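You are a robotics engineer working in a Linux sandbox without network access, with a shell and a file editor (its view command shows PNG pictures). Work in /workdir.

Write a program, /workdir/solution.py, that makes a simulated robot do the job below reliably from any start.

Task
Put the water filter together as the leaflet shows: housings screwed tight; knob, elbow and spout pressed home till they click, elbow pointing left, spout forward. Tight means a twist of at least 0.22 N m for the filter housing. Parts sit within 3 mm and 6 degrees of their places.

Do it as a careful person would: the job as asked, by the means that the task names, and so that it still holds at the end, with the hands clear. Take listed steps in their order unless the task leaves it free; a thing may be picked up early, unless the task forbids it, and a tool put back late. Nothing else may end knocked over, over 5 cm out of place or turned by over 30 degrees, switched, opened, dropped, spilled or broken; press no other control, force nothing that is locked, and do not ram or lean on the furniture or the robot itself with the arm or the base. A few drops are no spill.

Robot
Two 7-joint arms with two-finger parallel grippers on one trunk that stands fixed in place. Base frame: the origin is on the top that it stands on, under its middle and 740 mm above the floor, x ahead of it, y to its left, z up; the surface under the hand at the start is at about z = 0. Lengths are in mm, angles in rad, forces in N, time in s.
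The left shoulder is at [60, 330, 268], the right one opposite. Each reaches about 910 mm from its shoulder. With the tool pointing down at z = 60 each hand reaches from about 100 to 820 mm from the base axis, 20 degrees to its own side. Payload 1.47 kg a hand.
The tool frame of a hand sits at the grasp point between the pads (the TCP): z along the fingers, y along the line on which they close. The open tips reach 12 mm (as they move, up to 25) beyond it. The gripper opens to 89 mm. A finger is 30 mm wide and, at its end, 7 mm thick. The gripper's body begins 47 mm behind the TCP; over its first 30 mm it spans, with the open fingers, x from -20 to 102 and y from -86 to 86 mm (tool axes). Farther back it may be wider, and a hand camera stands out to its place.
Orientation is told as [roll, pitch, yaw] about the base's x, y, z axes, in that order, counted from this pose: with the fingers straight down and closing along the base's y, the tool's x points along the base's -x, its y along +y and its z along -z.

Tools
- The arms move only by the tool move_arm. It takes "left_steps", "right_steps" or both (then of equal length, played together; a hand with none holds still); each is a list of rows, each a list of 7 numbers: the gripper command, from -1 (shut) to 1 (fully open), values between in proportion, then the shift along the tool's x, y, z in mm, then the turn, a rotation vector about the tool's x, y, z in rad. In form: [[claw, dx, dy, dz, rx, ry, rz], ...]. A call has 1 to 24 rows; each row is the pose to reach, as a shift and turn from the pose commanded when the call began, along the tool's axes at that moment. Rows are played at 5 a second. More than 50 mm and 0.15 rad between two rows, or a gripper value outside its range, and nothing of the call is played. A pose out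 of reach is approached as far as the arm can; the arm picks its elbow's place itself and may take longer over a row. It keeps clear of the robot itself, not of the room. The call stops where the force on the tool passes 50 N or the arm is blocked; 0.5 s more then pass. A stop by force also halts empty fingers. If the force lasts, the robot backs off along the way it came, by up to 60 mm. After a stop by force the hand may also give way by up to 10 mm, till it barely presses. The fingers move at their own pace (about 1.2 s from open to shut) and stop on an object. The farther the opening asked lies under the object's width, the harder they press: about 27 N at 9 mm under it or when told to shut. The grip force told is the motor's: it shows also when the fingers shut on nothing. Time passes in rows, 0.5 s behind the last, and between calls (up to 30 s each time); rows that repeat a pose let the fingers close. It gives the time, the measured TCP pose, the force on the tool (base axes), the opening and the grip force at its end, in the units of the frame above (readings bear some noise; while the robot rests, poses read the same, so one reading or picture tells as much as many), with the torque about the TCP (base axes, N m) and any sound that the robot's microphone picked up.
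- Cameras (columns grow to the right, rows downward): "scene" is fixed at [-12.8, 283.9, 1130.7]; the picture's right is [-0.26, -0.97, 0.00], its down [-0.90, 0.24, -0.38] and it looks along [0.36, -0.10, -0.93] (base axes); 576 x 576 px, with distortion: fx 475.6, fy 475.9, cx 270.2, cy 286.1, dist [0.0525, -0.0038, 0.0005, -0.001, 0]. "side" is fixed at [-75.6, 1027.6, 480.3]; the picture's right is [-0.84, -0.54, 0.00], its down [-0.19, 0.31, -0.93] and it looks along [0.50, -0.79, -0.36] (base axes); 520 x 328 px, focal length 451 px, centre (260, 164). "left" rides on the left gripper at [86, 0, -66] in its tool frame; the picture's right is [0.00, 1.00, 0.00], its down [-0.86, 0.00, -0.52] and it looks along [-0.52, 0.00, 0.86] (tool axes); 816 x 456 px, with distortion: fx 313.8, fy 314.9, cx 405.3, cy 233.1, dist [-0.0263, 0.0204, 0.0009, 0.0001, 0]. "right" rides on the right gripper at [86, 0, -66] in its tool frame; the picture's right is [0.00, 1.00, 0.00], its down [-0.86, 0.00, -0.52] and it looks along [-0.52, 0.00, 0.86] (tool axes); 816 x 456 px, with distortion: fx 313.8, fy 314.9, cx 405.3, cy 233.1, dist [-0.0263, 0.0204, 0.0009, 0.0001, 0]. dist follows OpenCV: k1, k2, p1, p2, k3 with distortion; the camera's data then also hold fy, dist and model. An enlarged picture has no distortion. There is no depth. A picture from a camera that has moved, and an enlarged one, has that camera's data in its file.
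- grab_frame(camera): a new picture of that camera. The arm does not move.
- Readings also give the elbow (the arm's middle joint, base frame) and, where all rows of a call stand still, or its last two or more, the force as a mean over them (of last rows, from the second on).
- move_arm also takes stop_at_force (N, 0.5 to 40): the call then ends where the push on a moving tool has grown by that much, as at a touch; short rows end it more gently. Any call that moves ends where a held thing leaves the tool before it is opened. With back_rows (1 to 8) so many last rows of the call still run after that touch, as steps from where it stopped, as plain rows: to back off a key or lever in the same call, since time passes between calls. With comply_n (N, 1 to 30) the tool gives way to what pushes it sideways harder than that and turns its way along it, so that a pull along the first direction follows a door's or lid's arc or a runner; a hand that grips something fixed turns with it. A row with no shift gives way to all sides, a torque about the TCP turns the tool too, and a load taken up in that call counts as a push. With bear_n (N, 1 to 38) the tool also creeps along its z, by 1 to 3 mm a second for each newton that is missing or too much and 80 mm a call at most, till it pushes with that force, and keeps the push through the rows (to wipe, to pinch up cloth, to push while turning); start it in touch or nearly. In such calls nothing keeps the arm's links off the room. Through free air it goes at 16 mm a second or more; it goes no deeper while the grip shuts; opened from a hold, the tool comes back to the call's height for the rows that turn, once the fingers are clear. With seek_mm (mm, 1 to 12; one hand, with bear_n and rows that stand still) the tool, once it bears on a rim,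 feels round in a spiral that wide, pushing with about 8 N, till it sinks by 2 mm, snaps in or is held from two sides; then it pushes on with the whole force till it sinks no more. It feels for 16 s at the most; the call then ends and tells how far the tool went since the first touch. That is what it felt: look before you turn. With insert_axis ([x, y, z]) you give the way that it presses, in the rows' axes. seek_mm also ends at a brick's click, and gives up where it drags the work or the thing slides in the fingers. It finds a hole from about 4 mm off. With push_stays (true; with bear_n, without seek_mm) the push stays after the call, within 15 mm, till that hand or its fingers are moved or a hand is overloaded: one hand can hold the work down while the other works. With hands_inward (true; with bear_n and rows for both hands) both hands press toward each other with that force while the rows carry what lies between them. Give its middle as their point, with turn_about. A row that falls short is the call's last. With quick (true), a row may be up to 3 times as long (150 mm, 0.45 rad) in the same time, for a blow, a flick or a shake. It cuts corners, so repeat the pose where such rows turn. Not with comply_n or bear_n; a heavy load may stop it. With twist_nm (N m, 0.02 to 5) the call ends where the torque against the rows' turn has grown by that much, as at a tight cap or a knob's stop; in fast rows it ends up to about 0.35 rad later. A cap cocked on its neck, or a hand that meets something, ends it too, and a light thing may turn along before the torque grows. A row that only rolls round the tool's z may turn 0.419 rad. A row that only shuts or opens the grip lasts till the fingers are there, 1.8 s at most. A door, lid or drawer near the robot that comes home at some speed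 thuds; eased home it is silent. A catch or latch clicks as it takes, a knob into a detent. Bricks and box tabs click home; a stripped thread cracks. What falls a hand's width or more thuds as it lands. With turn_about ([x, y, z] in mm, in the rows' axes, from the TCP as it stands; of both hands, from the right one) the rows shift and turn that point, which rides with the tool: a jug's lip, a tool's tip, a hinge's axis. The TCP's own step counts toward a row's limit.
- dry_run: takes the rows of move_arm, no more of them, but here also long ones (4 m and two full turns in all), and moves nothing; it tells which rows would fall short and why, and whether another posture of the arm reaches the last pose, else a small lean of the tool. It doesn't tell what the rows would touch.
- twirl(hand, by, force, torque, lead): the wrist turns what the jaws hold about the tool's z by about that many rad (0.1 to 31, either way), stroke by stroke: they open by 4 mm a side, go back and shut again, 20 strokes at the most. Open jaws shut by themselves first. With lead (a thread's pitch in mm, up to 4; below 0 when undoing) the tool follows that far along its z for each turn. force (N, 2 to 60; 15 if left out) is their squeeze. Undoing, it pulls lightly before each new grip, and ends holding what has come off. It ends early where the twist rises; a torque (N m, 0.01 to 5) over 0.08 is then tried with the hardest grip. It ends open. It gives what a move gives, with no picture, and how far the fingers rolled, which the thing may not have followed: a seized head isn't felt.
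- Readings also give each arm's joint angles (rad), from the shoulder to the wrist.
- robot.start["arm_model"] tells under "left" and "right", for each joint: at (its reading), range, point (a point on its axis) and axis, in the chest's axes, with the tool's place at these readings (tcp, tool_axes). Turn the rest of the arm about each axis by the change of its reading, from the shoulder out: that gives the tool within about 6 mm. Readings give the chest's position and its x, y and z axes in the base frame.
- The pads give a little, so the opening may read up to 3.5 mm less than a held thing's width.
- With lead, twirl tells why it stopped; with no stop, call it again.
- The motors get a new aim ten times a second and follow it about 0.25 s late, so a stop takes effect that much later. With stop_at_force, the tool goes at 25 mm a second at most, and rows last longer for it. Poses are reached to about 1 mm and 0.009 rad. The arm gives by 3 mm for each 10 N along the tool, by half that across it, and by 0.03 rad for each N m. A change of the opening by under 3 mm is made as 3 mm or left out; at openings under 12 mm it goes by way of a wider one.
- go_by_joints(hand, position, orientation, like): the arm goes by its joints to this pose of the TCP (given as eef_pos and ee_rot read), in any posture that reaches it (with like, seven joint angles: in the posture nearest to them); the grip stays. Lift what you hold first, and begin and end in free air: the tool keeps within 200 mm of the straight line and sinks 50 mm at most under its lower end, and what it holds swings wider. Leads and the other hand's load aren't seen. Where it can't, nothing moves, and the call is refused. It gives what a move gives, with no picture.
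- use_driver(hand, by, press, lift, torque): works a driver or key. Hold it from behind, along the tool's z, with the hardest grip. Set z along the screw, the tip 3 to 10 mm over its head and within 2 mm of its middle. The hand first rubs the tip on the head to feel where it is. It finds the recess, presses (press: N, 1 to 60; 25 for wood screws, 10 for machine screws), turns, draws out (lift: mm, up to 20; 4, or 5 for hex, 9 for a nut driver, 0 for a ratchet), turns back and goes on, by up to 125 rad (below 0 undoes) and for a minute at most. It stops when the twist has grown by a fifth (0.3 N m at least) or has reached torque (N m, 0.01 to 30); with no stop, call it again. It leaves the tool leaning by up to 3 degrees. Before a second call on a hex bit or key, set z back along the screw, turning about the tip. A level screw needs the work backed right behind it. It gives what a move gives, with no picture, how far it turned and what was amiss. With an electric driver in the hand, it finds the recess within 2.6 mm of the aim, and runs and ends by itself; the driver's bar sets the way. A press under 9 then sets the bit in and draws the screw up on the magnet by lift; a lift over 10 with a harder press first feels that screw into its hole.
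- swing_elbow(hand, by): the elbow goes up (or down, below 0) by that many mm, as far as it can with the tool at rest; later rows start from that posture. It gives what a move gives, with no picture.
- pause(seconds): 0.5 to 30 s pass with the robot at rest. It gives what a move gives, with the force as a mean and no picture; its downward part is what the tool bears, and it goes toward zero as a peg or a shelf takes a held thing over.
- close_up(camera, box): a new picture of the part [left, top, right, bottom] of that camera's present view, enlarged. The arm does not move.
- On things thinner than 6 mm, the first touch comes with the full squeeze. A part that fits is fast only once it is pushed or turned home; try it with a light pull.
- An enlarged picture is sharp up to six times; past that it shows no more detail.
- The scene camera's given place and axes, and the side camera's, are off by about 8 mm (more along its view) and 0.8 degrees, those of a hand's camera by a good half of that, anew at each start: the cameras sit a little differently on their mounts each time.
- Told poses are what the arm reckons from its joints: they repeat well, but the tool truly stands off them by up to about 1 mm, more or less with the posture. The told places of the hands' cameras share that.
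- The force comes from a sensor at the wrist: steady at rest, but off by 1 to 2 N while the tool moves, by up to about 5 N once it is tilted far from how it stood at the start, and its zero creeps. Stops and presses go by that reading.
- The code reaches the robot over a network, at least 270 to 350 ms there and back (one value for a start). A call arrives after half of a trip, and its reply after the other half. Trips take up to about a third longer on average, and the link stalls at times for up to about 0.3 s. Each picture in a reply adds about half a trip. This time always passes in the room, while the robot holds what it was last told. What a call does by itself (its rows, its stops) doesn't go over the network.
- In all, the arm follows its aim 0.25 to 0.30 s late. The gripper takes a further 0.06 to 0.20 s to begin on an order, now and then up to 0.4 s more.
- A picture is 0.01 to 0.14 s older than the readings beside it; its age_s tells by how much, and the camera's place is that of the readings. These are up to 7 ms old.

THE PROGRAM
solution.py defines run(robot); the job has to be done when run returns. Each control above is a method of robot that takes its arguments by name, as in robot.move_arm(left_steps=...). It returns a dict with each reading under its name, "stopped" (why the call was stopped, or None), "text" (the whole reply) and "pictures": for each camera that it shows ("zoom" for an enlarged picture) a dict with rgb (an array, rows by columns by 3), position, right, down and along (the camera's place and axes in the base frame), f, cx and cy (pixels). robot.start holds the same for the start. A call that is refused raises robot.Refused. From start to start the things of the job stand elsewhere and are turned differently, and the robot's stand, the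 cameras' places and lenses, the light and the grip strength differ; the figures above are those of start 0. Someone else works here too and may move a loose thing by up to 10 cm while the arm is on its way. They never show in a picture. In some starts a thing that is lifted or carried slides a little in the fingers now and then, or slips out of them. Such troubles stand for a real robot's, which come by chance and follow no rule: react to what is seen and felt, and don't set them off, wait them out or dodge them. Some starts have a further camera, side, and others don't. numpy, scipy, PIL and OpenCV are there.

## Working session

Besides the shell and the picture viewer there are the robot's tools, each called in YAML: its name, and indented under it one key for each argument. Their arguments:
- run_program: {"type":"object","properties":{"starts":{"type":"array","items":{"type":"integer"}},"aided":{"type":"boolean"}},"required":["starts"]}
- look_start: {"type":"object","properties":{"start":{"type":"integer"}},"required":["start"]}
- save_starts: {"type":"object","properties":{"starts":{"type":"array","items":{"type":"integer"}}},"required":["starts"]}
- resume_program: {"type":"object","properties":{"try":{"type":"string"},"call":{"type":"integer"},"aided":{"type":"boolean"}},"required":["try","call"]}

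Start 0 reads:
t: 0.0
left_eef_pos: [375.5, 269.0, 356.2]
left_ee_rot: [0.0, 0.0, -0.002]
left_wrist_force: [0.0, 0.0, 0.0]
left_torque: [0.0, 0.0, 0.0]
left_opening: 88.7
left_gripper_force: 0.2
left_joint angles: [1.264, -0.775, -0.681, 2.131, -0.457, 1.653, -2.445]
left_elbow: [38.1, 508.2, 505.8]
right_eef_pos: [462.4, -25.6, 281.7]
right_ee_rot: [0.0, 0.0, -0.002]
right_wrist_force: [0.0, 0.0, 0.0]
right_torque: [0.0, 0.0, 0.0]
right_opening: 88.7
right_gripper_force: 0.1
right_joint angles: [0.426, 0.093, 0.23, 1.78, -0.021, 1.272, -2.477]
right_elbow: [126.0, -287.0, 555.1]
chest position: [-0.1, 0.1, 268.1]
chest axes: [[1.0, 0.0, 0.0], [0.0, 1.0, 0.0], [0.0, 0.0, 1.0]]
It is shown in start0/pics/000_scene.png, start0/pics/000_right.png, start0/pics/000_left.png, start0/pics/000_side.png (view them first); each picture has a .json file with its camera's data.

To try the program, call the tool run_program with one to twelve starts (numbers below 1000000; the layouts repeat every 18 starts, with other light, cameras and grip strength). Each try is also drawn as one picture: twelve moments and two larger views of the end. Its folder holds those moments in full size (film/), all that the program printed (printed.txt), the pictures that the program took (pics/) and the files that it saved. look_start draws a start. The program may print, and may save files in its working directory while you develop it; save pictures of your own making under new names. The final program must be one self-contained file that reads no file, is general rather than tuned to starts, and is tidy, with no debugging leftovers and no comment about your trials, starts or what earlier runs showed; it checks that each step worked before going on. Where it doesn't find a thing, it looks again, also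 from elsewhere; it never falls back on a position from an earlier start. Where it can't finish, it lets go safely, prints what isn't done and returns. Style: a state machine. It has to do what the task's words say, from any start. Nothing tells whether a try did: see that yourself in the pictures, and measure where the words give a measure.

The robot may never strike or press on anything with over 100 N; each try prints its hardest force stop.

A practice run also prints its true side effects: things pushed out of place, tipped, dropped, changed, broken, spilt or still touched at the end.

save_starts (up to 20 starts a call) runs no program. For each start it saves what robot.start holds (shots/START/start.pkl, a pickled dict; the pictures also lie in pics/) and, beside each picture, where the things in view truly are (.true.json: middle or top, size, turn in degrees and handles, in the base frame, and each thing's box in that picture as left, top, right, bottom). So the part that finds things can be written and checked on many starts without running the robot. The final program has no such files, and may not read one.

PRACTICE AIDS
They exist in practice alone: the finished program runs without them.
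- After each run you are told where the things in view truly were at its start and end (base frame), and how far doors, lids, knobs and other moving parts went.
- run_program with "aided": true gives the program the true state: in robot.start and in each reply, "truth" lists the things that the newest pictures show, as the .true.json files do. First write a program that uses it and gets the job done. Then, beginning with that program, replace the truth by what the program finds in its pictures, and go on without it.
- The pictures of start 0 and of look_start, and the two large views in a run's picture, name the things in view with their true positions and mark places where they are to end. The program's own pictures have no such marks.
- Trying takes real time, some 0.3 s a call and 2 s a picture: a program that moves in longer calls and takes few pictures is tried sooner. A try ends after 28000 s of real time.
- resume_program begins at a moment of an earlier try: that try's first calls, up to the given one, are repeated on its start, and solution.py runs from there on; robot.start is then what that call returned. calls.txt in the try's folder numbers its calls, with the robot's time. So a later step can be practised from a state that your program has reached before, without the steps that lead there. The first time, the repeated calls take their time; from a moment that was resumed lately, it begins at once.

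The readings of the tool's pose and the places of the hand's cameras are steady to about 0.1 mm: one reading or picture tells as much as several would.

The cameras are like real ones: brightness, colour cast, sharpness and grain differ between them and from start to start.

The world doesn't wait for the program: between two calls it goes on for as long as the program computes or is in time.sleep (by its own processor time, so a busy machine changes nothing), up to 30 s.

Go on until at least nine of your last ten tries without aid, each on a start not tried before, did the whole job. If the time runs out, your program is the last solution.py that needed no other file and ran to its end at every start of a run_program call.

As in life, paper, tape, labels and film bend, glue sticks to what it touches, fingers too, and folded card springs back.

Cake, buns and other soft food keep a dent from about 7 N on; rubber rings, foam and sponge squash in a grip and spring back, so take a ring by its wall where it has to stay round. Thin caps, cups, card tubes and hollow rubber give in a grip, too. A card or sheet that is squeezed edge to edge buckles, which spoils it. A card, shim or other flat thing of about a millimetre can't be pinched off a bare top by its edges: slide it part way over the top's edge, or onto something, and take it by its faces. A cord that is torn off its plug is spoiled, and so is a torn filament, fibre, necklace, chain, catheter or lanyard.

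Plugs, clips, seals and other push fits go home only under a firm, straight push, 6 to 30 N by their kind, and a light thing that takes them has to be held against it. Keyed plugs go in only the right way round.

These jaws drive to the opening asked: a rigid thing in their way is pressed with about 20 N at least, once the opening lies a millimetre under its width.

```bash
cd /workdir; ls -laR . | head -50; for f in start0/pics/*.json; do echo $f; cat $f; echo; done; nproc; free -g; python3 -V
```

```text
.:
total 16
drwxr-xr-x  4 agent agent 4096 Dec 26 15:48 .
drwxr-xr-x 22 root  root  4096 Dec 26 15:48 ..
drwxr-xr-x  2 agent agent 4096 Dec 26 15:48 pics
drwxr-xr-x  3 agent agent 4096 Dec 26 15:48 start0

./pics:
total 8
drwxr-xr-x 2 agent agent 4096 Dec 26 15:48 .
drwxr-xr-x 4 agent agent 4096 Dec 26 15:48 ..

./start0:
total 12
drwxr-xr-x 3 agent agent 4096 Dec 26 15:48 .
drwxr-xr-x 4 agent agent 4096 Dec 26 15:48 ..
drwxr-xr-x 2 agent agent 4096 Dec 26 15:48 pics

./start0/pics:
total 1712
drwxr-xr-x 2 agent agent   4096 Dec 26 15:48 .
drwxr-xr-x 3 agent agent   4096 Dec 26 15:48 ..
-rw-r--r-- 1 agent agent    271 Jan  1  1970 000_left.json
-rw-r--r-- 1 agent agent 417119 Jan  1  1970 000_left.png
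-rw-r--r-- 1 agent agent    271 Jan  1  1970 000_right.json
-rw-r--r-- 1 agent agent 530771 Jan  1  1970 000_right.png
-rw-r--r-- 1 agent agent    275 Jan  1  1970 000_scene.json
-rw-r--r-- 1 agent agent 470992 Jan  1  1970 000_scene.png
-rw-r--r-- 1 agent agent    197 Jan  1  1970 000_side.json
-rw-r--r-- 1 agent agent 305953 Jan  1  1970 000_side.png
start0/pics/000_left.json
{"position": [289.6, 270.0, 423.3], "right": [0.0029, 1.0, 0.0001], "down": [0.8561, -0.0025, 0.5168], "along": [0.5168, -0.0014, -0.8561], "f": 313.8, "cx": 405.3, "cy": 233.1, "fy": 314.9, "dist": [-0.0263, 0.0204, 0.0009, 0.0001, 0], "model": "radial", "age_s": 0.031}
start0/pics/000_right.json
{"position": [376.2, -25.7, 348.7], "right": [0.0014, 1.0, 0.0006], "down": [0.8562, -0.0015, 0.5167], "along": [0.5167, -0.0003, -0.8562], "f": 313.8, "cx": 405.3, "cy": 233.1, "fy": 314.9, "dist": [-0.0263, 0.0204, 0.0009, 0.0001, 0], "model": "radial", "age_s": 0.035}
start0/pics/000_scene.json
{"position": [-12.8, 283.9, 1130.7], "right": [-0.2563, -0.9666, 0.0], "down": [-0.8959, 0.2375, -0.3755], "along": [0.3629, -0.0962, -0.9268], "f": 475.6, "cx": 270.2, "cy": 286.1, "fy": 475.9, "dist": [0.0525, -0.0038, 0.0005, -0.001, 0], "model": "radial", "age_s": 0.063}
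start0/pics/000_side.json
{"position": [-75.6, 1027.6, 480.3], "right": [-0.8445, -0.5356, 0.0], "down": [-0.1949, 0.3073, -0.9314], "along": [0.4989, -0.7866, -0.3639], "f": 450.6, "cx": 260.0, "cy": 164.0, "age_s": 0.099}
2
               total        used        free      shared  buff/cache   available
Mem:               3           0           3           0           0           3
Swap:              0           0           0
Python 3.13.15
```

View /workdir/start0/pics/000_scene.png

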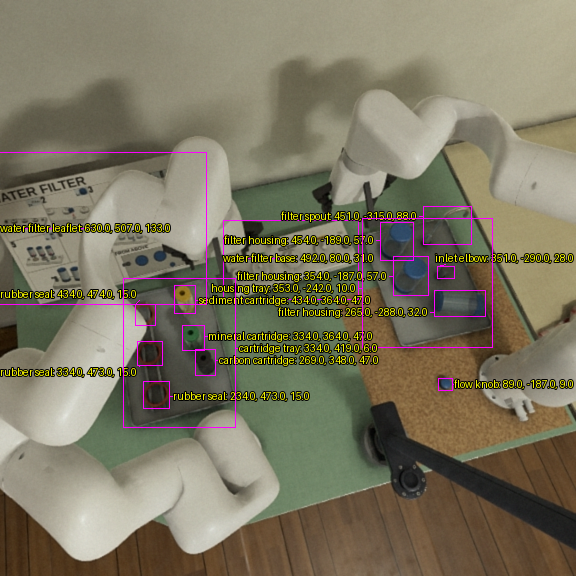

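View /workdir/start0/pics/000_right.png

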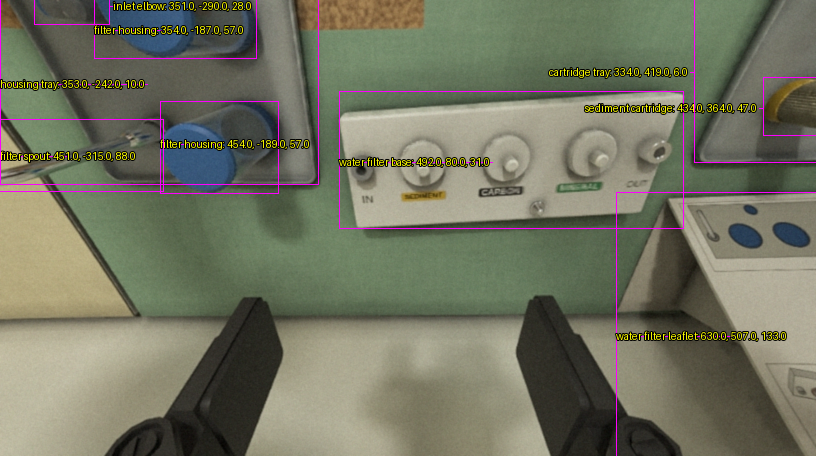

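View /workdir/start0/pics/000_left.png

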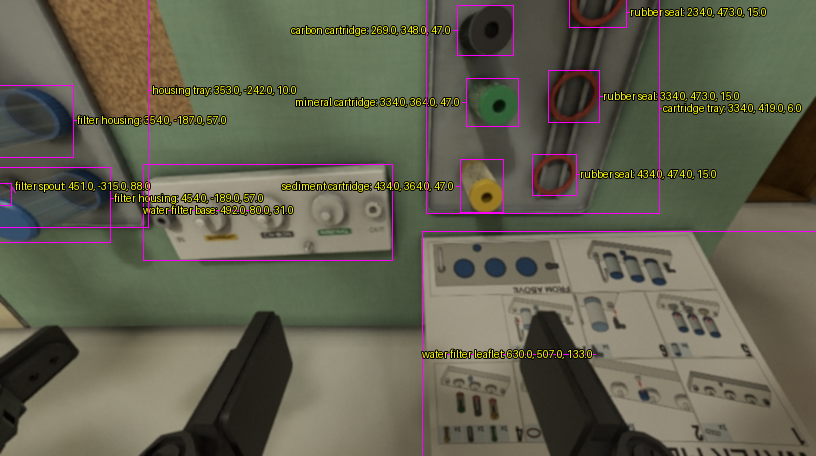

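View /workdir/start0/pics/000_side.png

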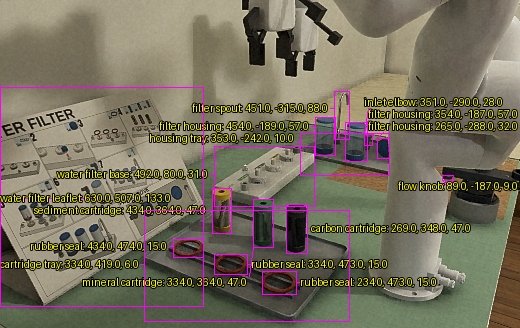

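save_starts:
  starts: [0,1,2,3,4,5,6,7,8,9,10,11,12,13,14,15,16,17]

```text
shots/0: start.pkl, pics/000_scene.true.json, pics/000_right.true.json, pics/000_left.true.json, pics/000_side.true.json
shots/1: start.pkl, pics/000_scene.true.json, pics/000_right.true.json, pics/000_left.true.json, pics/000_side.true.json
shots/2: start.pkl, pics/000_scene.true.json, pics/000_right.true.json, pics/000_left.true.json, pics/000_side.true.json
shots/3: start.pkl, pics/000_scene.true.json, pics/000_right.true.json, pics/000_left.true.json, pics/000_side.true.json
shots/4: start.pkl, pics/000_scene.true.json, pics/000_right.true.json, pics/000_left.true.json, pics/000_side.true.json
shots/5: start.pkl, pics/000_scene.true.json, pics/000_right.true.json, pics/000_left.true.json, pics/000_side.true.json
shots/6: start.pkl, pics/000_scene.true.json, pics/000_right.true.json, pics/000_left.true.json, pics/000_side.true.json
shots/7: start.pkl, pics/000_scene.true.json, pics/000_right.true.json, pics/000_left.true.json, pics/000_side.true.json
shots/8: start.pkl, pics/000_scene.true.json, pics/000_right.true.json, pics/000_left.true.json, pics/000_side.true.json
shots/9: start.pkl, pics/000_scene.true.json, pics/000_right.true.json, pics/000_left.true.json, pics/000_side.true.json
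shots/10: start.pkl, pics/000_scene.true.json, pics/000_right.true.json, pics/000_left.true.json, pics/000_side.true.json
shots/11: start.pkl, pics/000_scene.true.json, pics/000_right.true.json, pics/000_left.true.json, pics/000_side.true.json
shots/12: start.pkl, pics/000_scene.true.json, pics/000_right.true.json, pics/000_left.true.json, pics/000_side.true.json
shots/13: start.pkl, pics/000_scene.true.json, pics/000_right.true.json, pics/000_left.true.json, pics/000_side.true.json
shots/14: start.pkl, pics/000_scene.true.json, pics/000_right.true.json, pics/000_left.true.json, pics/000_side.true.json
shots/15: start.pkl, pics/000_scene.true.json, pics/000_right.true.json, pics/000_left.true.json, pics/000_side.true.json
shots/16: start.pkl, pics/000_scene.true.json, pics/000_right.true.json, pics/000_left.true.json, pics/000_side.true.json
shots/17: start.pkl, pics/000_scene.true.json, pics/000_right.true.json, pics/000_left.true.json, pics/000_side.true.json
```

```bash
cd /workdir; ls shots/0 shots/0/pics; cat shots/0/pics/000_scene.true.json; echo; python3 -c "
import pickle,pprint
d=pickle.load(open('shots/0/start.pkl','rb'))
for k,v in d.items():
    if k=='pictures':
        for c,p in v.items(): print(c,{a:(b if a!='rgb' else b.shape) for a,b in p.items()})
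    else: print(k,v)
"; python3 -c "import cv2,scipy,numpy;print(cv2.__version__,scipy.__version__,numpy.__version__)"; pip list 2>/dev/null
```

```text
shots/0:
pics
start.pkl

shots/0/pics:
000_left.json
000_left.png
000_left.true.json
000_right.json
000_right.png
000_right.true.json
000_scene.json
000_scene.png
000_scene.true.json
000_side.json
000_side.png
000_side.true.json
{"time_s": 0.0, "things": [{"name": "water filter base", "centre": [492.0, 80.0, 31.0], "size": [330.0, 126.0, 62.0], "yaw": 93.0, "tilt": 0, "foot_top_z": [0.0, 62.0], "box": [223, 220, 358, 299]}, {"name": "rubber seal", "centre": [234.0, 473.0, 15.0], "size": [58.0, 58.0, 5.0], "yaw": 0.0, "tilt": 0, "foot_top_z": [12.0, 17.0], "box": [143, 381, 169, 408]}, {"name": "sediment cartridge", "centre": [434.0, 364.0, 47.0], "size": [38.0, 38.0, 86.0], "yaw": 0.0, "tilt": 0, "foot_top_z": [4.0, 90.0], "box": [174, 285, 195, 313]}, {"name": "rubber seal", "centre": [334.0, 473.0, 15.0], "size": [58.0, 58.0, 5.0], "yaw": 0.0, "tilt": 0, "foot_top_z": [12.0, 17.0], "box": [137, 341, 162, 365]}, {"name": "carbon cartridge", "centre": [269.0, 348.0, 47.0], "size": [38.0, 38.0, 86.0], "yaw": -118.0, "tilt": 0, "foot_top_z": [4.0, 90.0], "box": [195, 349, 215, 375]}, {"name": "rubber seal", "centre": [434.0, 474.0, 15.0], "size": [58.0, 58.0, 5.0], "yaw": 0.0, "tilt": 0, "foot_top_z": [12.0, 17.0], "box": [135, 304, 155, 325]}, {"name": "mineral cartridge", "centre": [334.0, 364.0, 47.0], "size": [38.0, 38.0, 86.0], "yaw": 0.0, "tilt": 0, "foot_top_z": [4.0, 90.0], "box": [182, 325, 204, 350]}, {"name": "filter housing", "centre": [265.0, -288.0, 32.0], "size": [56.0, 56.0, 105.0], "yaw": -20.0, "tilt": 90, "foot_top_z": [-7.0, 71.0], "box": [434, 290, 485, 316]}, {"name": "filter housing", "centre": [354.0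, -187.0, 57.0], "size": [56.0, 56.0, 105.0], "yaw": -1.0, "tilt": 0, "foot_top_z": [4.0, 109.0], "box": [393, 256, 428, 295]}, {"name": "filter housing", "centre": [454.0, -189.0, 57.0], "size": [56.0, 56.0, 105.0], "yaw": -1.0, "tilt": 0, "foot_top_z": [4.0, 109.0], "box": [380, 222, 413, 260]}, {"name": "filter spout", "centre": [451.0, -315.0, 88.0], "size": [18.0, 74.0, 165.0], "yaw": -2.0, "tilt": 2, "foot_top_z": [4.0, 171.0], "box": [423, 206, 471, 244]}, {"name": "inlet elbow", "centre": [351.0, -290.0, 28.0], "size": [35.0, 18.0, 44.0], "yaw": 89.0, "tilt": 0, "foot_top_z": [6.0, 50.0], "box": [437, 266, 454, 278]}, {"name": "flow knob", "centre": [89.0, -187.0, 9.0], "size": [25.0, 25.0, 18.0], "yaw": 145.0, "tilt": 0, "foot_top_z": [0.0, 18.0], "box": [438, 378, 452, 390]}, {"name": "housing tray", "centre": [353.0, -242.0, 10.0], "size": [240.0, 320.0, 20.0], "yaw": -91.0, "tilt": 0, "foot_top_z": [0.0, 20.0], "box": [362, 218, 492, 347]}, {"name": "cartridge tray", "centre": [334.0, 419.0, 6.0], "size": [240.0, 320.0, 12.0], "yaw": -90.0, "tilt": 0, "foot_top_z": [0.0, 12.0], "box": [123, 278, 235, 427]}, {"name": "water filter leaflet", "centre": [630.0, 507.0, 133.0], "size": [420.0, 193.0, 265.0], "yaw": -88.0, "tilt": 0, "foot_top_z": [0.0, 265.0], "box": [-23, 152, 206, 304]}]}
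stopped None
text t: 0.0
left_eef_pos: [375.5, 269.0, 356.2]
left_ee_rot: [0.0, 0.0, -0.002]
left_wrist_force: [0.0, 0.0, 0.0]
left_torque: [0.0, 0.0, 0.0]
left_opening: 88.7
left_gripper_force: 0.2
left_joint angles: [1.264, -0.775, -0.681, 2.131, -0.457, 1.653, -2.445]
left_elbow: [38.1, 508.2, 505.8]
right_eef_pos: [462.4, -25.6, 281.7]
right_ee_rot: [0.0, 0.0, -0.002]
right_wrist_force: [0.0, 0.0, 0.0]
right_torque: [0.0, 0.0, 0.0]
right_opening: 88.7
right_gripper_force: 0.1
right_joint angles: [0.426, 0.093, 0.23, 1.78, -0.021, 1.272, -2.477]
right_elbow: [126.0, -287.0, 555.1]
chest position: [-0.1, 0.1, 268.1]
chest axes: [[1.0, 0.0, 0.0], [0.0, 1.0, 0.0], [0.0, 0.0, 1.0]]
t 0.0
left_eef_pos [375.5, 269.0, 356.2]
left_ee_rot [0.0, 0.0, -0.002]
left_wrist_force [0.0, 0.0, 0.0]
left_torque [0.0, 0.0, 0.0]
left_opening 88.7
left_gripper_force 0.2
left_joint angles [1.264, -0.775, -0.681, 2.131, -0.457, 1.653, -2.445]
left_elbow [38.1, 508.2, 505.8]
right_eef_pos [462.4, -25.6, 281.7]
right_ee_rot [0.0, 0.0, -0.002]
right_wrist_force [0.0, 0.0, 0.0]
right_torque [0.0, 0.0, 0.0]
right_opening 88.7
right_gripper_force 0.1
right_joint angles [0.426, 0.093, 0.23, 1.78, -0.021, 1.272, -2.477]
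right_elbow [126.0, -287.0, 555.1]
chest position [-0.1, 0.1, 268.1]
chest axes [[1.0, 0.0, 0.0], [0.0, 1.0, 0.0], [0.0, 0.0, 1.0]]
scene {'position': array([ -12.8,  283.9, 1130.7]), 'right': array([-0.2563, -0.9666,  0.    ]), 'down': array([-0.8959,  0.2375, -0.3755]), 'along': array([ 0.3629, -0.0962, -0.9268]), 'f': 475.6, 'cx': 270.2, 'cy': 286.1, 'fy': 475.9, 'dist': array([ 0.0525, -0.0038,  0.0005, -0.001 ,  0.    ]), 'model': 'radial', 'age_s': 0.063, 'rgb': (576, 576, 3)}
right {'position': array([376.2, -25.7, 348.7]), 'right': array([1.4e-03, 1.0e+00, 6.0e-04]), 'down': array([ 0.8562, -0.0015,  0.5167]), 'along': array([ 5.167e-01, -3.000e-04, -8.562e-01]), 'f': 313.8, 'cx': 405.3, 'cy': 233.1, 'fy': 314.9, 'dist': array([-0.0263,  0.0204,  0.0009,  0.0001,  0.    ]), 'model': 'radial', 'age_s': 0.035, 'rgb': (456, 816, 3)}
left {'position': array([289.6, 270. , 423.3]), 'right': array([2.9e-03, 1.0e+00, 1.0e-04]), 'down': array([ 0.8561, -0.0025,  0.5168]), 'along': array([ 0.5168, -0.0014, -0.8561]), 'f': 313.8, 'cx': 405.3, 'cy': 233.1, 'fy': 314.9, 'dist': array([-0.0263,  0.0204,  0.0009,  0.0001,  0.    ]), 'model': 'radial', 'age_s': 0.031, 'rgb': (456, 816, 3)}
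side {'position': array([ -75.6, 1027.6,  480.3]), 'right': array([-0.8445, -0.5356,  0.    ]), 'down': array([-0.1949,  0.3073, -0.9314]), 'along': array([ 0.4989, -0.7866, -0.3639]), 'f': 450.6, 'cx': 260.0, 'cy': 164.0, 'age_s': 0.099, 'rgb': (328, 520, 3)}
arm_model {'left': {'at': [1.26362, -0.77475, -0.68138, 2.1307, -0.45728, 1.6523, -2.44556], 'range': [[-3.05433, 3.05433], [-2.02458, 2.05949], [-3.05433, 3.05433], [-0.05236, 3.15905], [-3.05433, 3.05433], [-1.65806, 3.10669], [-3.05433, 3.05433]], 'point': [[60.0, 330.0, 0.0], [60.0, 330.0, 0.0], [-2.0, 525.4, 209.4], [38.4, 507.6, 237.9], [317.5, 317.9, 334.9], [317.5, 317.9, 334.9], [375.6, 269.0, 237.9]], 'axis': [[0.0, 0.0, -1.0], [0.9532, 0.3024, 0.0], [0.2115, -0.6668, -0.7146], [0.6043, 0.6639, -0.4406], [-0.7632, 0.641, -0.0809], [0.6432, 0.7657, -0.0005], [0.0007, 0.0, 1.0]], 'slides': [False, False, False, False, False, False, False], 'tcp': [375.5, 269.0, 88.1], 'tool_axes': [[-1.0, 0.0025, 0.0007], [0.0025, 1.0, 0.0], [-0.0007, 0.0, -1.0]]}, 'right': {'at': [0.42673, 0.09163, 0.23108, 1.77971, -0.02112, 1.27304, -2.47715], 'range': [[-3.05433, 3.05433], [-2.02458, 2.05949], [-3.05433, 3.05433], [-0.05236, 3.15905], [-3.05433, 3.05433], [-1.65806, 3.10669], [-3.05433, 3.05433]], 'point': [[60.0, -330.0, 0.0], [60.0, -330.0, 0.0], [84.4, -318.9, 291.8], [125.8, -286.9, 287.1], [402.7, -72.6, 260.6], [402.7, -72.6, 260.6], [462.5, -25.8, 163.6]], 'axis': [[0.0, 0.0, 1.0], [-0.4139, 0.9103, 0.0], [0.0833, 0.0379, 0.9958], [-0.6105, 0.7917, 0.021], [0.7532, 0.5886, -0.2937], [-0.6155, 0.7881, 0.0008], [-0.0007, 0.0005, -1.0]], 'slides': [False, False, False, False, False, False, False], 'tcp': [462.4, -25.7, 13.8], 'tool_axes': [[-1.0, 0.0014, 0.0007], [0.0014, 1.0, 0.0005], [-0.0007, 0.0005, -1.0]]}}
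4.12.0 1.16.1 2.3.5
```

```bash
cd /workdir; cat > tr.py <<'E'
import json,glob,pickle,sys
for s in map(int,sys.argv[1:]):
    th={}
    for f in sorted(glob.glob(f'shots/{s}/pics/*.true.json')):
        for t in json.load(open(f))['things']:
            th[(t['name'],tuple(t['centre']))]=t
    d=pickle.load(open(f'shots/{s}/start.pkl','rb'))
    print('==',s,d['left_eef_pos'],d['right_eef_pos'],d['chest position'],list(d['pictures']),d['pictures']['scene']['position'], d['left_ee_rot'],d['right_ee_rot'])
    for k in sorted(th):
        t=th[k];print('  ',t['name'],t['centre'],t['size'],t['yaw'],t['tilt'],t['foot_top_z'],{a:b for a,b in t.items() if a not in('name','centre','size','yaw','tilt','foot_top_z','box')} or '')
E
python3 tr.py 0 1 2 3 4 5 6 7 8 9 10 11 12 13 14 15 16 17
```

```text
== 0 [375.5, 269.0, 356.2] [462.4, -25.6, 281.7] [-0.1, 0.1, 268.1] ['scene', 'right', 'left', 'side'] [ -12.8  283.9 1130.7] [0.0, 0.0, -0.002] [0.0, 0.0, -0.002]
   carbon cartridge [269.0, 348.0, 47.0] [38.0, 38.0, 86.0] -118.0 0 [4.0, 90.0] 
   cartridge tray [334.0, 419.0, 6.0] [240.0, 320.0, 12.0] -90.0 0 [0.0, 12.0] 
   filter housing [265.0, -288.0, 32.0] [56.0, 56.0, 105.0] -20.0 90 [-7.0, 71.0] 
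   filter housing [354.0, -187.0, 57.0] [56.0, 56.0, 105.0] -1.0 0 [4.0, 109.0] 
   filter housing [454.0, -189.0, 57.0] [56.0, 56.0, 105.0] -1.0 0 [4.0, 109.0] 
   filter spout [451.0, -315.0, 88.0] [18.0, 74.0, 165.0] -2.0 2 [4.0, 171.0] 
   flow knob [89.0, -187.0, 9.0] [25.0, 25.0, 18.0] 145.0 0 [0.0, 18.0] 
   housing tray [353.0, -242.0, 10.0] [240.0, 320.0, 20.0] -91.0 0 [0.0, 20.0] 
   inlet elbow [351.0, -290.0, 28.0] [35.0, 18.0, 44.0] 89.0 0 [6.0, 50.0] 
   mineral cartridge [334.0, 364.0, 47.0] [38.0, 38.0, 86.0] 0.0 0 [4.0, 90.0] 
   rubber seal [234.0, 473.0, 15.0] [58.0, 58.0, 5.0] 0.0 0 [12.0, 17.0] 
   rubber seal [334.0, 473.0, 15.0] [58.0, 58.0, 5.0] 0.0 0 [12.0, 17.0] 
   rubber seal [434.0, 474.0, 15.0] [58.0, 58.0, 5.0] 0.0 0 [12.0, 17.0] 
   sediment cartridge [434.0, 364.0, 47.0] [38.0, 38.0, 86.0] 0.0 0 [4.0, 90.0] 
   water filter base [492.0, 80.0, 31.0] [330.0, 126.0, 62.0] 93.0 0 [0.0, 62.0] 
   water filter leaflet [630.0, 507.0, 133.0] [420.0, 193.0, 265.0] -88.0 0 [0.0, 265.0] 
== 1 [462.1, -20.6, 259.7] [68.7, -730.2, 343.0] [-0.1, 0.1, 268.1] ['scene', 'right', 'left', 'side'] [ 258.2 -524.1 1135.3] [0.0, 0.0, 0.0] [0.0, 0.0, 0.002]
   carbon cartridge [152.0, 46.0, 47.0] [38.0, 38.0, 86.0] -108.0 0 [4.0, 90.0] 
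   cartridge tray [237.0, 53.0, 6.0] [240.0, 320.0, 12.0] -93.0 0 [0.0, 12.0] Traceback (most recent call last):
  File "/workdir/tr.py", line 10, in <module>
    t=th[k];print('  ',t['name'],t['centre'],t['size'],t['yaw'],t['tilt'],t['foot_top_z'],{a:b for a,b in t.items() if a not in('name','centre','size','yaw','tilt','foot_top_z','box')} or '')
                                             ~^^^^^^^^
KeyError: 'size'
```

```bash
cd /workdir; python3 -c "
import pickle,numpy as np,cv2
for g in range(2):
    ims=[]
    for s in range(9*g,9*g+9):
        d=pickle.load(open(f'shots/{s}/start.pkl','rb'))
        im=d['pictures']['scene']['rgb'][:,:,::-1].copy()
        print(s,im.shape,d['pictures']['right']['rgb'].shape,d['pictures']['right']['f'],d['pictures']['scene']['f'])
        im=cv2.resize(im,(576,576))
        cv2.putText(im,str(s),(10,30),0,1,(0,0,255),2)
        ims.append(im)
    cv2.imwrite(f'pics/m{g}.png',np.vstack([np.hstack(ims[i*3:i*3+3]) for i in range(3)]))
"
```

```text
0 (576, 576, 3) (456, 816, 3) 313.8 475.6
1 (576, 576, 3) (456, 816, 3) 313.8 496.2
2 (576, 576, 3) (456, 816, 3) 313.8 523.5
3 (576, 576, 3) (456, 816, 3) 313.8 711.1
4 (576, 576, 3) (456, 816, 3) 313.8 667.1
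5 (576, 576, 3) (456, 816, 3) 313.8 532.8
6 (576, 576, 3) (456, 816, 3) 313.8 656.5
7 (576, 576, 3) (456, 816, 3) 313.8 530.7
8 (576, 576, 3) (456, 816, 3) 313.8 701.8
9 (576, 576, 3) (456, 816, 3) 313.8 694.8
10 (576, 576, 3) (456, 816, 3) 313.8 283.4
11 (576, 576, 3) (456, 816, 3) 313.8 253.1
12 (576, 576, 3) (456, 816, 3) 313.8 494.8
13 (576, 576, 3) (456, 816, 3) 313.8 511.1
14 (576, 576, 3) (456, 816, 3) 313.8 649.5
15 (576, 576, 3) (456, 816, 3) 313.8 568.3
16 (576, 576, 3) (456, 816, 3) 313.8 674.8
17 (576, 576, 3) (456, 816, 3) 313.8 560.9
```

```bash
cd /workdir; cat > tr.py <<'E'
import json,glob,pickle,sys
for s in map(int,sys.argv[1:]):
    th={}
    for f in sorted(glob.glob(f'shots/{s}/pics/*.true.json')):
        for t in json.load(open(f))['things']:
            th[(t['name'],tuple(t.get('centre',t.get('top',[]))))]=t
    d=pickle.load(open(f'shots/{s}/start.pkl','rb'))
    print('==',s,d['left_eef_pos'],d['right_eef_pos'],d['chest position'],list(d['pictures'])[3:],d['pictures']['scene']['position'])
    for k in sorted(th):
        t=th[k]
        if 'size' not in t: print('  ??',t); continue
        print('  ',t['name'].split()[-1] if 'cartridge' not in t['name'] else t['name'][:14],[int(x) for x in t['centre']],int(t['yaw']),t['tilt'],{a:b for a,b in t.items() if a not in('name','centre','size','yaw','tilt','foot_top_z','box')} or '', end=';')
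    print()
E
python3 tr.py 0 1 2 3 4 5 6 7 8 9 10 11 12 13 14 15 16 17
```

```text
== 0 [375.5, 269.0, 356.2] [462.4, -25.6, 281.7] [-0.1, 0.1, 268.1] ['side'] [ -12.8  283.9 1130.7]
   carbon cartrid [269, 348, 47] -118 0 ;   cartridge tray [334, 419, 6] -90 0 ;   housing [265, -288, 32] -20 90 ;   housing [354, -187, 57] -1 0 ;   housing [454, -189, 57] -1 0 ;   spout [451, -315, 88] -2 2 ;   knob [89, -187, 9] 145 0 ;   tray [353, -242, 10] -91 0 ;   elbow [351, -290, 28] 89 0 ;   mineral cartri [334, 364, 47] 0 0 ;   seal [234, 473, 15] 0 0 ;   seal [334, 473, 15] 0 0 ;   seal [434, 474, 15] 0 0 ;   sediment cartr [434, 364, 47] 0 0 ;   base [492, 80, 31] 93 0 ;   leaflet [630, 507, 133] -88 0 ;
== 1 [462.1, -20.6, 259.7] [68.7, -730.2, 343.0] [-0.1, 0.1, 268.1] ['side'] [ 258.2 -524.1 1135.3]
   carbon cartrid [152, 46, 47] -108 0 ;   cartridge tray [237, 53, 6] -93 0 ;  ?? {'name': 'checked napkin', 'centre': [30.0, -919.0, 17.0], 'corners': [[49.0, -808.0, 2.0], [-30.0, -808.0, 3.0], [3.0, -995.0, 3.0], [98.0, -957.0, 11.0]], 'top_z': 54.0, 'own_corners': [[-23.0, -916.0, 25.0], [39.0, -1007.0, 3.0], [6.0, -961.0, 32.0], [-30.0, -808.0, 3.0]], 'lies_open': 0.19, 'box': [431, 212, 494, 253]}
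   housing [33, -543, 28] -103 90 ;   housing [258, -577, 57] -6 0 ;   housing [357, -587, 57] -6 0 ;   spout [344, -712, 88] -6 2 ;   knob [109, -617, 13] 92 0 ;   elbow [247, -679, 28] 84 0 ;   mineral cartri [233, -2, 47] -3 0 ;   seal [140, 114, 15] -3 0 ;   seal [240, 108, 15] -3 0 ;   seal [340, 102, 15] -3 0 ;   sediment cartr [333, -8, 47] -3 0 ;   base [375, -284, 31] 24 0 ;   leaflet [530, 97, 133] -87 0 ;
== 2 [388.3, -49.7, 338.1] [186.2, -709.9, 271.2] [0.1, -0.0, 268.1] ['side'] [ 171.9 -224.3 1191.5]
   carbon cartrid [216, -7, 47] -132 0 ;   cartridge tray [347, 45, 6] -92 0 ;  ?? {'name': 'checked napkin', 'centre': [130.0, -919.0, 17.0], 'corners': [[149.0, -808.0, 2.0], [70.0, -808.0, 3.0], [103.0, -995.0, 3.0], [198.0, -957.0, 11.0]], 'top_z': 54.0, 'own_corners': [[77.0, -916.0, 25.0], [139.0, -1007.0, 3.0], [106.0, -961.0, 32.0], [70.0, -808.0, 3.0]], 'lies_open': 0.19, 'box': [359, 89, 397, 113]}
   housing [103, -624, 28] 84 90 ;   housing [358, -479, 57] 5 0 ;   housing [458, -469, 57] 5 0 ;   spout [469, -595, 88] 5 2 ;   knob [239, -546, 13] 94 0 ;   tray [363, -534, 10] -85 0 ;   elbow [368, -582, 28] 95 0 ;   mineral cartri [345, -10, 47] -2 0 ;   seal [248, 102, 15] -2 0 ;   seal [348, 99, 15] -2 0 ;   seal [448, 96, 15] -2 0 ;   sediment cartr [445, -13, 47] -2 0 ;   base [455, -240, 31] -174 0 ;
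== 3 [433.5, 162.2, 272.7] [403.1, -226.5, 317.8] [0.1, 0.1, 268.0] ['side'] [  28.4 -129.6 1432.5]
   carbon cartrid [170, 119, 43] -38 0 ;   cartridge tray [351, 299, 6] -94 0 ;   housing [245, -346, 32] -79 90 ;   housing [331, -323, 57] 20 0 ;   housing [425, -289, 57] 20 0 ;   spout [468, -407, 88] 20 2 ;   knob [276, -417, 13] 126 0 ;   tray [350, -375, 10] -70 0 ;   elbow [366, -420, 28] 110 0 ;   mineral cartri [347, 244, 47] -4 0 ;   seal [255, 360, 15] -4 0 ;   seal [355, 354, 15] -4 0 ;   seal [454, 347, 15] -4 0 ;   sediment cartr [447, 238, 47] -4 0 ;   base [523, -37, 31] 32 0 ;   leaflet [637, 345, 133] -90 0 ;
== 4 [437.5, 150.2, 288.4] [341.7, -191.6, 337.4] [0.2, -0.0, 268.0] ['side'] [-165.5   38.7 1438.5]
   carbon cartrid [269, 229, 47] -8 0 ;   cartridge tray [347, 277, 6] -80 0 ;   housing [232, -373, 32] -133 90 ;   housing [340, -325, 57] 0 0 ;   housing [440, -325, 57] 0 0 ;   spout [440, -451, 88] 0 2 ;   knob [213, -432, 13] -166 0 ;   tray [340, -380, 10] -90 0 ;   elbow [340, -428, 28] 90 0 ;   mineral cartri [357, 223, 47] 10 0 ;   seal [239, 312, 15] 10 0 ;   seal [337, 331, 15] 10 0 ;   seal [435, 349, 15] 10 0 ;   sediment cartr [455, 241, 47] 10 0 ;   base [431, -62, 31] -127 0 ;   leaflet [640, 345, 133] -90 0 ;
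== 5 [462.2, -14.4, 302.3] [68.4, -730.4, 335.1] [0.0, 0.1, 268.0] ['side'] [   6.6 -282.9 1172.5]
   carbon cartrid [300, -7, 47] -92 0 ;   cartridge tray [359, 37, 6] -93 0 ;  ?? {'name': 'checked napkin', 'centre': [130.0, -919.0, 17.0], 'corners': [[149.0, -808.0, 2.0], [70.0, -808.0, 3.0], [103.0, -995.0, 3.0], [198.0, -957.0, 11.0]], 'top_z': 54.0, 'own_corners': [[77.0, -916.0, 25.0], [139.0, -1007.0, 3.0], [106.0, -961.0, 32.0], [70.0, -808.0, 3.0]], 'lies_open': 0.19, 'box': [151, 313, 195, 328]}
   housing [95, -482, 28] -112 90 ;   housing [340, -525, 57] 0 0 ;   housing [440, -525, 57] 0 0 ;   spout [440, -651, 88] 0 2 ;   knob [242, -539, 13] -141 0 ;   elbow [340, -628, 28] 90 0 ;   mineral cartri [357, -18, 47] -3 0 ;   seal [262, 97, 15] -3 0 ;   seal [362, 92, 15] -3 0 ;   seal [462, 87, 15] -3 0 ;   sediment cartr [457, -23, 47] -3 0 ;   base [486, -234, 31] -24 0 ;   leaflet [640, 145, 133] -90 0 ;
== 6 [387.4, -56.4, 314.8] [368.4, -412.5, 336.3] [-0.2, 0.1, 268.0] ['side'] [ 179.1 -668.7 1422.7]
   carbon cartrid [221, 19, 47] 93 0 ;   cartridge tray [351, 48, 6] -93 0 ;   housing [112, -550, 28] -110 90 ;   housing [359, -493, 57] -3 0 ;   housing [459, -498, 57] -3 0 ;   spout [452, -624, 88] -3 2 ;   knob [295, -555, 13] 47 0 ;   tray [356, -548, 10] -93 0 ;   elbow [354, -597, 28] 87 0 ;   mineral cartri [348, -7, 47] -3 0 ;   seal [255, 109, 15] -3 0 ;   seal [355, 103, 15] -3 0 ;   seal [454, 97, 15] -3 0 ;   sediment cartr [448, -13, 47] -3 0 ;   base [553, -279, 31] -173 0 ;   leaflet [638, 137, 133] -92 0 ;
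== 7 [414.6, 205.4, 266.3] [375.7, -111.0, 297.0] [0.0, 0.1, 268.0] ['side'] [  63.1  -86.3 1095.3]
   carbon cartrid [296, 341, 47] -34 0 ;   cartridge tray [368, 369, 6] -90 0 ;   housing [271, -342, 32] -9 90 ;   housing [358, -242, 57] 3 0 ;   housing [458, -237, 57] 3 0 ;   spout [464, -363, 88] 3 2 ;   knob [66, -214, 9] 145 0 ;   tray [361, -297, 10] -87 0 ;   elbow [363, -346, 28] 93 0 ;   mineral cartri [368, 314, 47] 0 0 ;   seal [268, 423, 15] 0 0 ;   seal [368, 423, 15] 0 0 ;   seal [468, 424, 15] 0 0 ;   sediment cartr [468, 314, 47] 0 0 ;   base [538, 7, 31] 22 0 ;   leaflet [642, 421, 133] -90 0 ;
== 8 [453.5, 95.2, 277.0] [389.5, -248.9, 347.5] [-0.1, 0.0, 268.0] ['side'] [ -99.  -142.9 1440.5]
   carbon cartrid [244, 259, 47] 36 0 ;   cartridge tray [345, 290, 6] -82 0 ;   housing [243, -288, 57] -70 0 ;   housing [354, -346, 57] -13 0 ;   housing [452, -368, 57] -13 0 ;   spout [424, -491, 88] -13 2 ;   knob [200, -395, 13] -107 0 ;   tray [342, -400, 10] -103 0 ;   elbow [332, -447, 28] 77 0 ;   mineral cartri [353, 235, 47] 8 0 ;   seal [238, 329, 15] 8 0 ;   seal [337, 344, 15] 8 0 ;   seal [436, 358, 15] 8 0 ;   sediment cartr [452, 250, 47] 8 0 ;   base [497, -94, 31] 159 0 ;   leaflet [643, 334, 133] -90 0 ;
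== 9 [397.5, 235.7, 278.1] [381.2, -88.5, 356.5] [0.1, 0.1, 267.9] ['side'] [  97.1 -693.1  675.2]
   carbon cartrid [275, 337, 47] -13 0 ;   cartridge tray [341, 384, 6] -98 0 ;   housing [221, -226, 57] 3 0 ;   housing [321, -222, 57] 3 0 ;   housing [421, -217, 57] 3 0 ;   spout [427, -343, 88] 3 2 ;   knob [280, -325, 13] -7 0 ;   tray [324, -277, 10] -87 0 ;   elbow [326, -325, 28] 93 0 ;   mineral cartri [334, 330, 47] -8 0 ;   seal [250, 452, 15] -8 0 ;   seal [349, 438, 15] -8 0 ;   seal [448, 425, 15] -8 0 ;   sediment cartr [433, 316, 47] -8 0 ;   base [501, -9, 31] -161 0 ;   leaflet [640, 445, 133] -90 0 ;
== 10 [386.4, -63.2, 287.4] [68.4, -730.6, 340.7] [0.2, -0.1, 267.9] ['side'] [-99.5 -39.  782.6]
   carbon cartrid [174, 24, 47] 14 0 ;   cartridge tray [257, 44, 6] -95 0 ;  ?? {'name': 'checked napkin', 'centre': [30.0, -919.0, 17.0], 'corners': [[49.0, -808.0, 2.0], [-30.0, -808.0, 3.0], [3.0, -995.0, 3.0], [98.0, -957.0, 11.0]], 'top_z': 54.0, 'own_corners': [[-23.0, -916.0, 25.0], [39.0, -1007.0, 3.0], [6.0, -961.0, 32.0], [-30.0, -808.0, 3.0]], 'lies_open': 0.19}
   housing [165, -510, 32] -107 90 ;   housing [254, -527, 57] -4 0 ;   housing [354, -533, 57] -4 0 ;   spout [345, -659, 88] -4 2 ;   knob [50, -615, 9] 60 0 ;   elbow [247, -630, 28] 86 0 ;   mineral cartri [252, -11, 47] -5 0 ;   seal [163, 107, 15] -5 0 ;   seal [262, 98, 15] -5 0 ;   seal [362, 89, 15] -5 0 ;   sediment cartr [352, -20, 47] -5 0 ;   base [338, -270, 31] 38 0 ;   leaflet [543, 159, 133] -90 0 ;
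== 11 [457.1, -72.1, 258.9] [68.3, -730.7, 328.8] [-0.0, -0.1, 268.2] ['side'] [-103.6  -37.7  778.9]
   carbon cartrid [129, 32, 47] -106 0 ;   cartridge tray [256, 45, 6] -89 0 ;  ?? {'name': 'checked napkin', 'centre': [30.0, -919.0, 17.0], 'corners': [[49.0, -808.0, 2.0], [-30.0, -808.0, 3.0], [3.0, -995.0, 3.0], [98.0, -957.0, 11.0]], 'top_z': 54.0, 'own_corners': [[-23.0, -916.0, 25.0], [39.0, -1007.0, 3.0], [6.0, -961.0, 32.0], [-30.0, -808.0, 3.0]], 'lies_open': 0.19}
   housing [170, -582, 32] -28 90 ;   housing [237, -508, 57] 8 0 ;   housing [336, -494, 57] 8 0 ;   spout [354, -619, 88] 8 2 ;   knob [198, -619, 13] -74 0 ;   elbow [252, -611, 28] 98 0 ;   mineral cartri [256, -10, 47] 1 0 ;   seal [155, 99, 15] 1 0 ;   seal [255, 100, 15] 1 0 ;   seal [355, 101, 15] 1 0 ;   sediment cartr [356, -9, 47] 1 0 ;   base [438, -257, 31] -24 0 ;   leaflet [540, 145, 133] -90 0 ;
== 12 [408.7, 217.0, 323.9] [383.3, -80.5, 290.5] [0.0, 0.1, 268.1] ['side'] [ 111.1  114.2 1163.8]
   carbon cartrid [205, 257, 47] -25 0 ;   cartridge tray [338, 350, 6] -87 0 ;   housing [257, -303, 32] -25 90 ;   housing [362, -240, 57] -9 0 ;   housing [460, -256, 57] -9 0 ;   spout [440, -381, 88] -9 2 ;   knob [129, -220, 9] 137 0 ;   tray [353, -295, 10] -99 0 ;   elbow [345, -342, 28] 81 0 ;   mineral cartri [341, 295, 47] 3 0 ;   seal [236, 399, 15] 3 0 ;   seal [336, 404, 15] 3 0 ;   seal [436, 409, 15] 3 0 ;   sediment cartr [441, 300, 47] 3 0 ;   base [475, 9, 31] 27 0 ;   leaflet [632, 469, 133] -92 0 ;
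== 13 [456.2, -75.7, 277.0] [358.8, -511.7, 316.8] [0.0, 0.1, 268.0] ['side'] [ 204.1   15.2 1137.4]
   carbon cartrid [163, -25, 43] -6 0 ;   cartridge tray [353, 48, 6] -96 0 ;   housing [97, -551, 28] -89 90 ;   housing [357, -498, 57] 3 0 ;   housing [457, -492, 57] 3 0 ;   spout [463, -618, 88] 3 2 ;   knob [237, -595, 13] 70 0 ;   tray [360, -552, 10] -87 0 ;   elbow [363, -601, 28] 93 0 ;   mineral cartri [348, -6, 47] -6 0 ;   seal [259, 113, 15] -6 0 ;   seal [359, 103, 15] -6 0 ;   seal [458, 93, 15] -6 0 ;   sediment cartr [447, -16, 47] -6 0 ;   base [528, -262, 31] -164 0 ;   leaflet [640, 145, 133] -90 0 ;
== 14 [392.5, 244.6, 288.0] [448.6, -114.3, 287.6] [0.0, -0.1, 267.9] ['side'] [ -23.7  158.3 1462.1]
   carbon cartrid [234, 321, 47] -28 0 ;   cartridge tray [336, 338, 6] -95 0 ;   housing [220, -189, 57] -141 0 ;   housing [346, -230, 57] -6 0 ;   housing [445, -240, 57] -6 0 ;   spout [432, -365, 88] -6 2 ;   knob [196, -285, 13] -79 0 ;   tray [340, -285, 10] -96 0 ;   elbow [335, -333, 28] 84 0 ;   mineral cartri [332, 283, 47] -5 0 ;   seal [241, 401, 15] -5 0 ;   seal [340, 393, 15] -5 0 ;   seal [440, 385, 15] -5 0 ;   sediment cartr [431, 275, 47] -5 0 ;   base [528, 23, 31] -157 0 ;   leaflet [636, 464, 133] -89 0 ;
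== 15 [454.4, -87.0, 286.0] [186.4, -709.7, 312.5] [-0.1, -0.1, 268.0] ['side'] [ 251.3 -400.3 1155. ]
   carbon cartrid [243, -50, 47] 55 0 ;   cartridge tray [345, 39, 6] -95 0 ;  ?? {'name': 'checked napkin', 'centre': [130.0, -919.0, 17.0], 'corners': [[149.0, -808.0, 2.0], [70.0, -808.0, 3.0], [103.0, -995.0, 3.0], [198.0, -957.0, 11.0]], 'top_z': 54.0, 'own_corners': [[77.0, -916.0, 25.0], [139.0, -1007.0, 3.0], [106.0, -961.0, 32.0], [70.0, -808.0, 3.0]], 'lies_open': 0.19}
   housing [261, -612, 32] -29 90 ;   housing [354, -501, 57] -2 0 ;   housing [454, -505, 57] -2 0 ;   spout [450, -631, 88] -2 2 ;   knob [101, -609, 9] -12 0 ;   elbow [351, -605, 28] 88 0 ;   mineral cartri [341, -15, 47] -5 0 ;   seal [250, 102, 15] -5 0 ;   seal [350, 94, 15] -5 0 ;   seal [449, 86, 15] -5 0 ;   sediment cartr [440, -23, 47] -5 0 ;   base [517, -303, 31] -163 0 ;   leaflet [640, 145, 133] -90 0 ;
== 16 [342.4, 189.9, 344.3] [376.7, -106.8, 298.6] [0.0, 0.2, 268.1] ['side'] [ -61.2  101.8 1461.5]
   carbon cartrid [292, 352, 47] 100 0 ;   cartridge tray [346, 362, 6] -86 0 ;   housing [276, -257, 32] -10 90 ;   housing [340, -225, 57] 0 0 ;   housing [440, -225, 57] 0 0 ;   spout [440, -351, 88] 0 2 ;   knob [152, -256, 9] 34 0 ;   tray [340, -280, 10] -90 0 ;   elbow [340, -328, 28] 90 0 ;   mineral cartri [350, 308, 47] 4 0 ;   seal [242, 410, 15] 4 0 ;   seal [342, 417, 15] 4 0 ;   seal [441, 424, 15] 4 0 ;   sediment cartr [449, 315, 47] 4 0 ;   base [475, -44, 31] -173 0 ;
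== 17 [409.4, 216.1, 278.5] [449.8, -108.8, 273.5] [0.0, -0.2, 268.0] ['side'] [  79.8    3.  1115. ]
   carbon cartrid [265, 286, 47] 19 0 ;   cartridge tray [347, 374, 6] -83 0 ;   housing [256, -223, 32] -102 90 ;   housing [339, -229, 57] 2 0 ;   housing [439, -227, 57] 2 0 ;   spout [442, -353, 88] 1 2 ;   knob [210, -286, 13] -166 0 ;   tray [341, -284, 10] -88 0 ;   elbow [342, -333, 28] 92 0 ;   mineral cartri [353, 320, 47] 7 0 ;   seal [241, 417, 15] 7 0 ;   seal [340, 429, 15] 7 0 ;   seal [439, 441, 15] 7 0 ;   sediment cartr [452, 332, 47] 7 0 ;   base [507, -19, 31] -165 0 ;   leaflet [642, 445, 133] -90 0 ;
```

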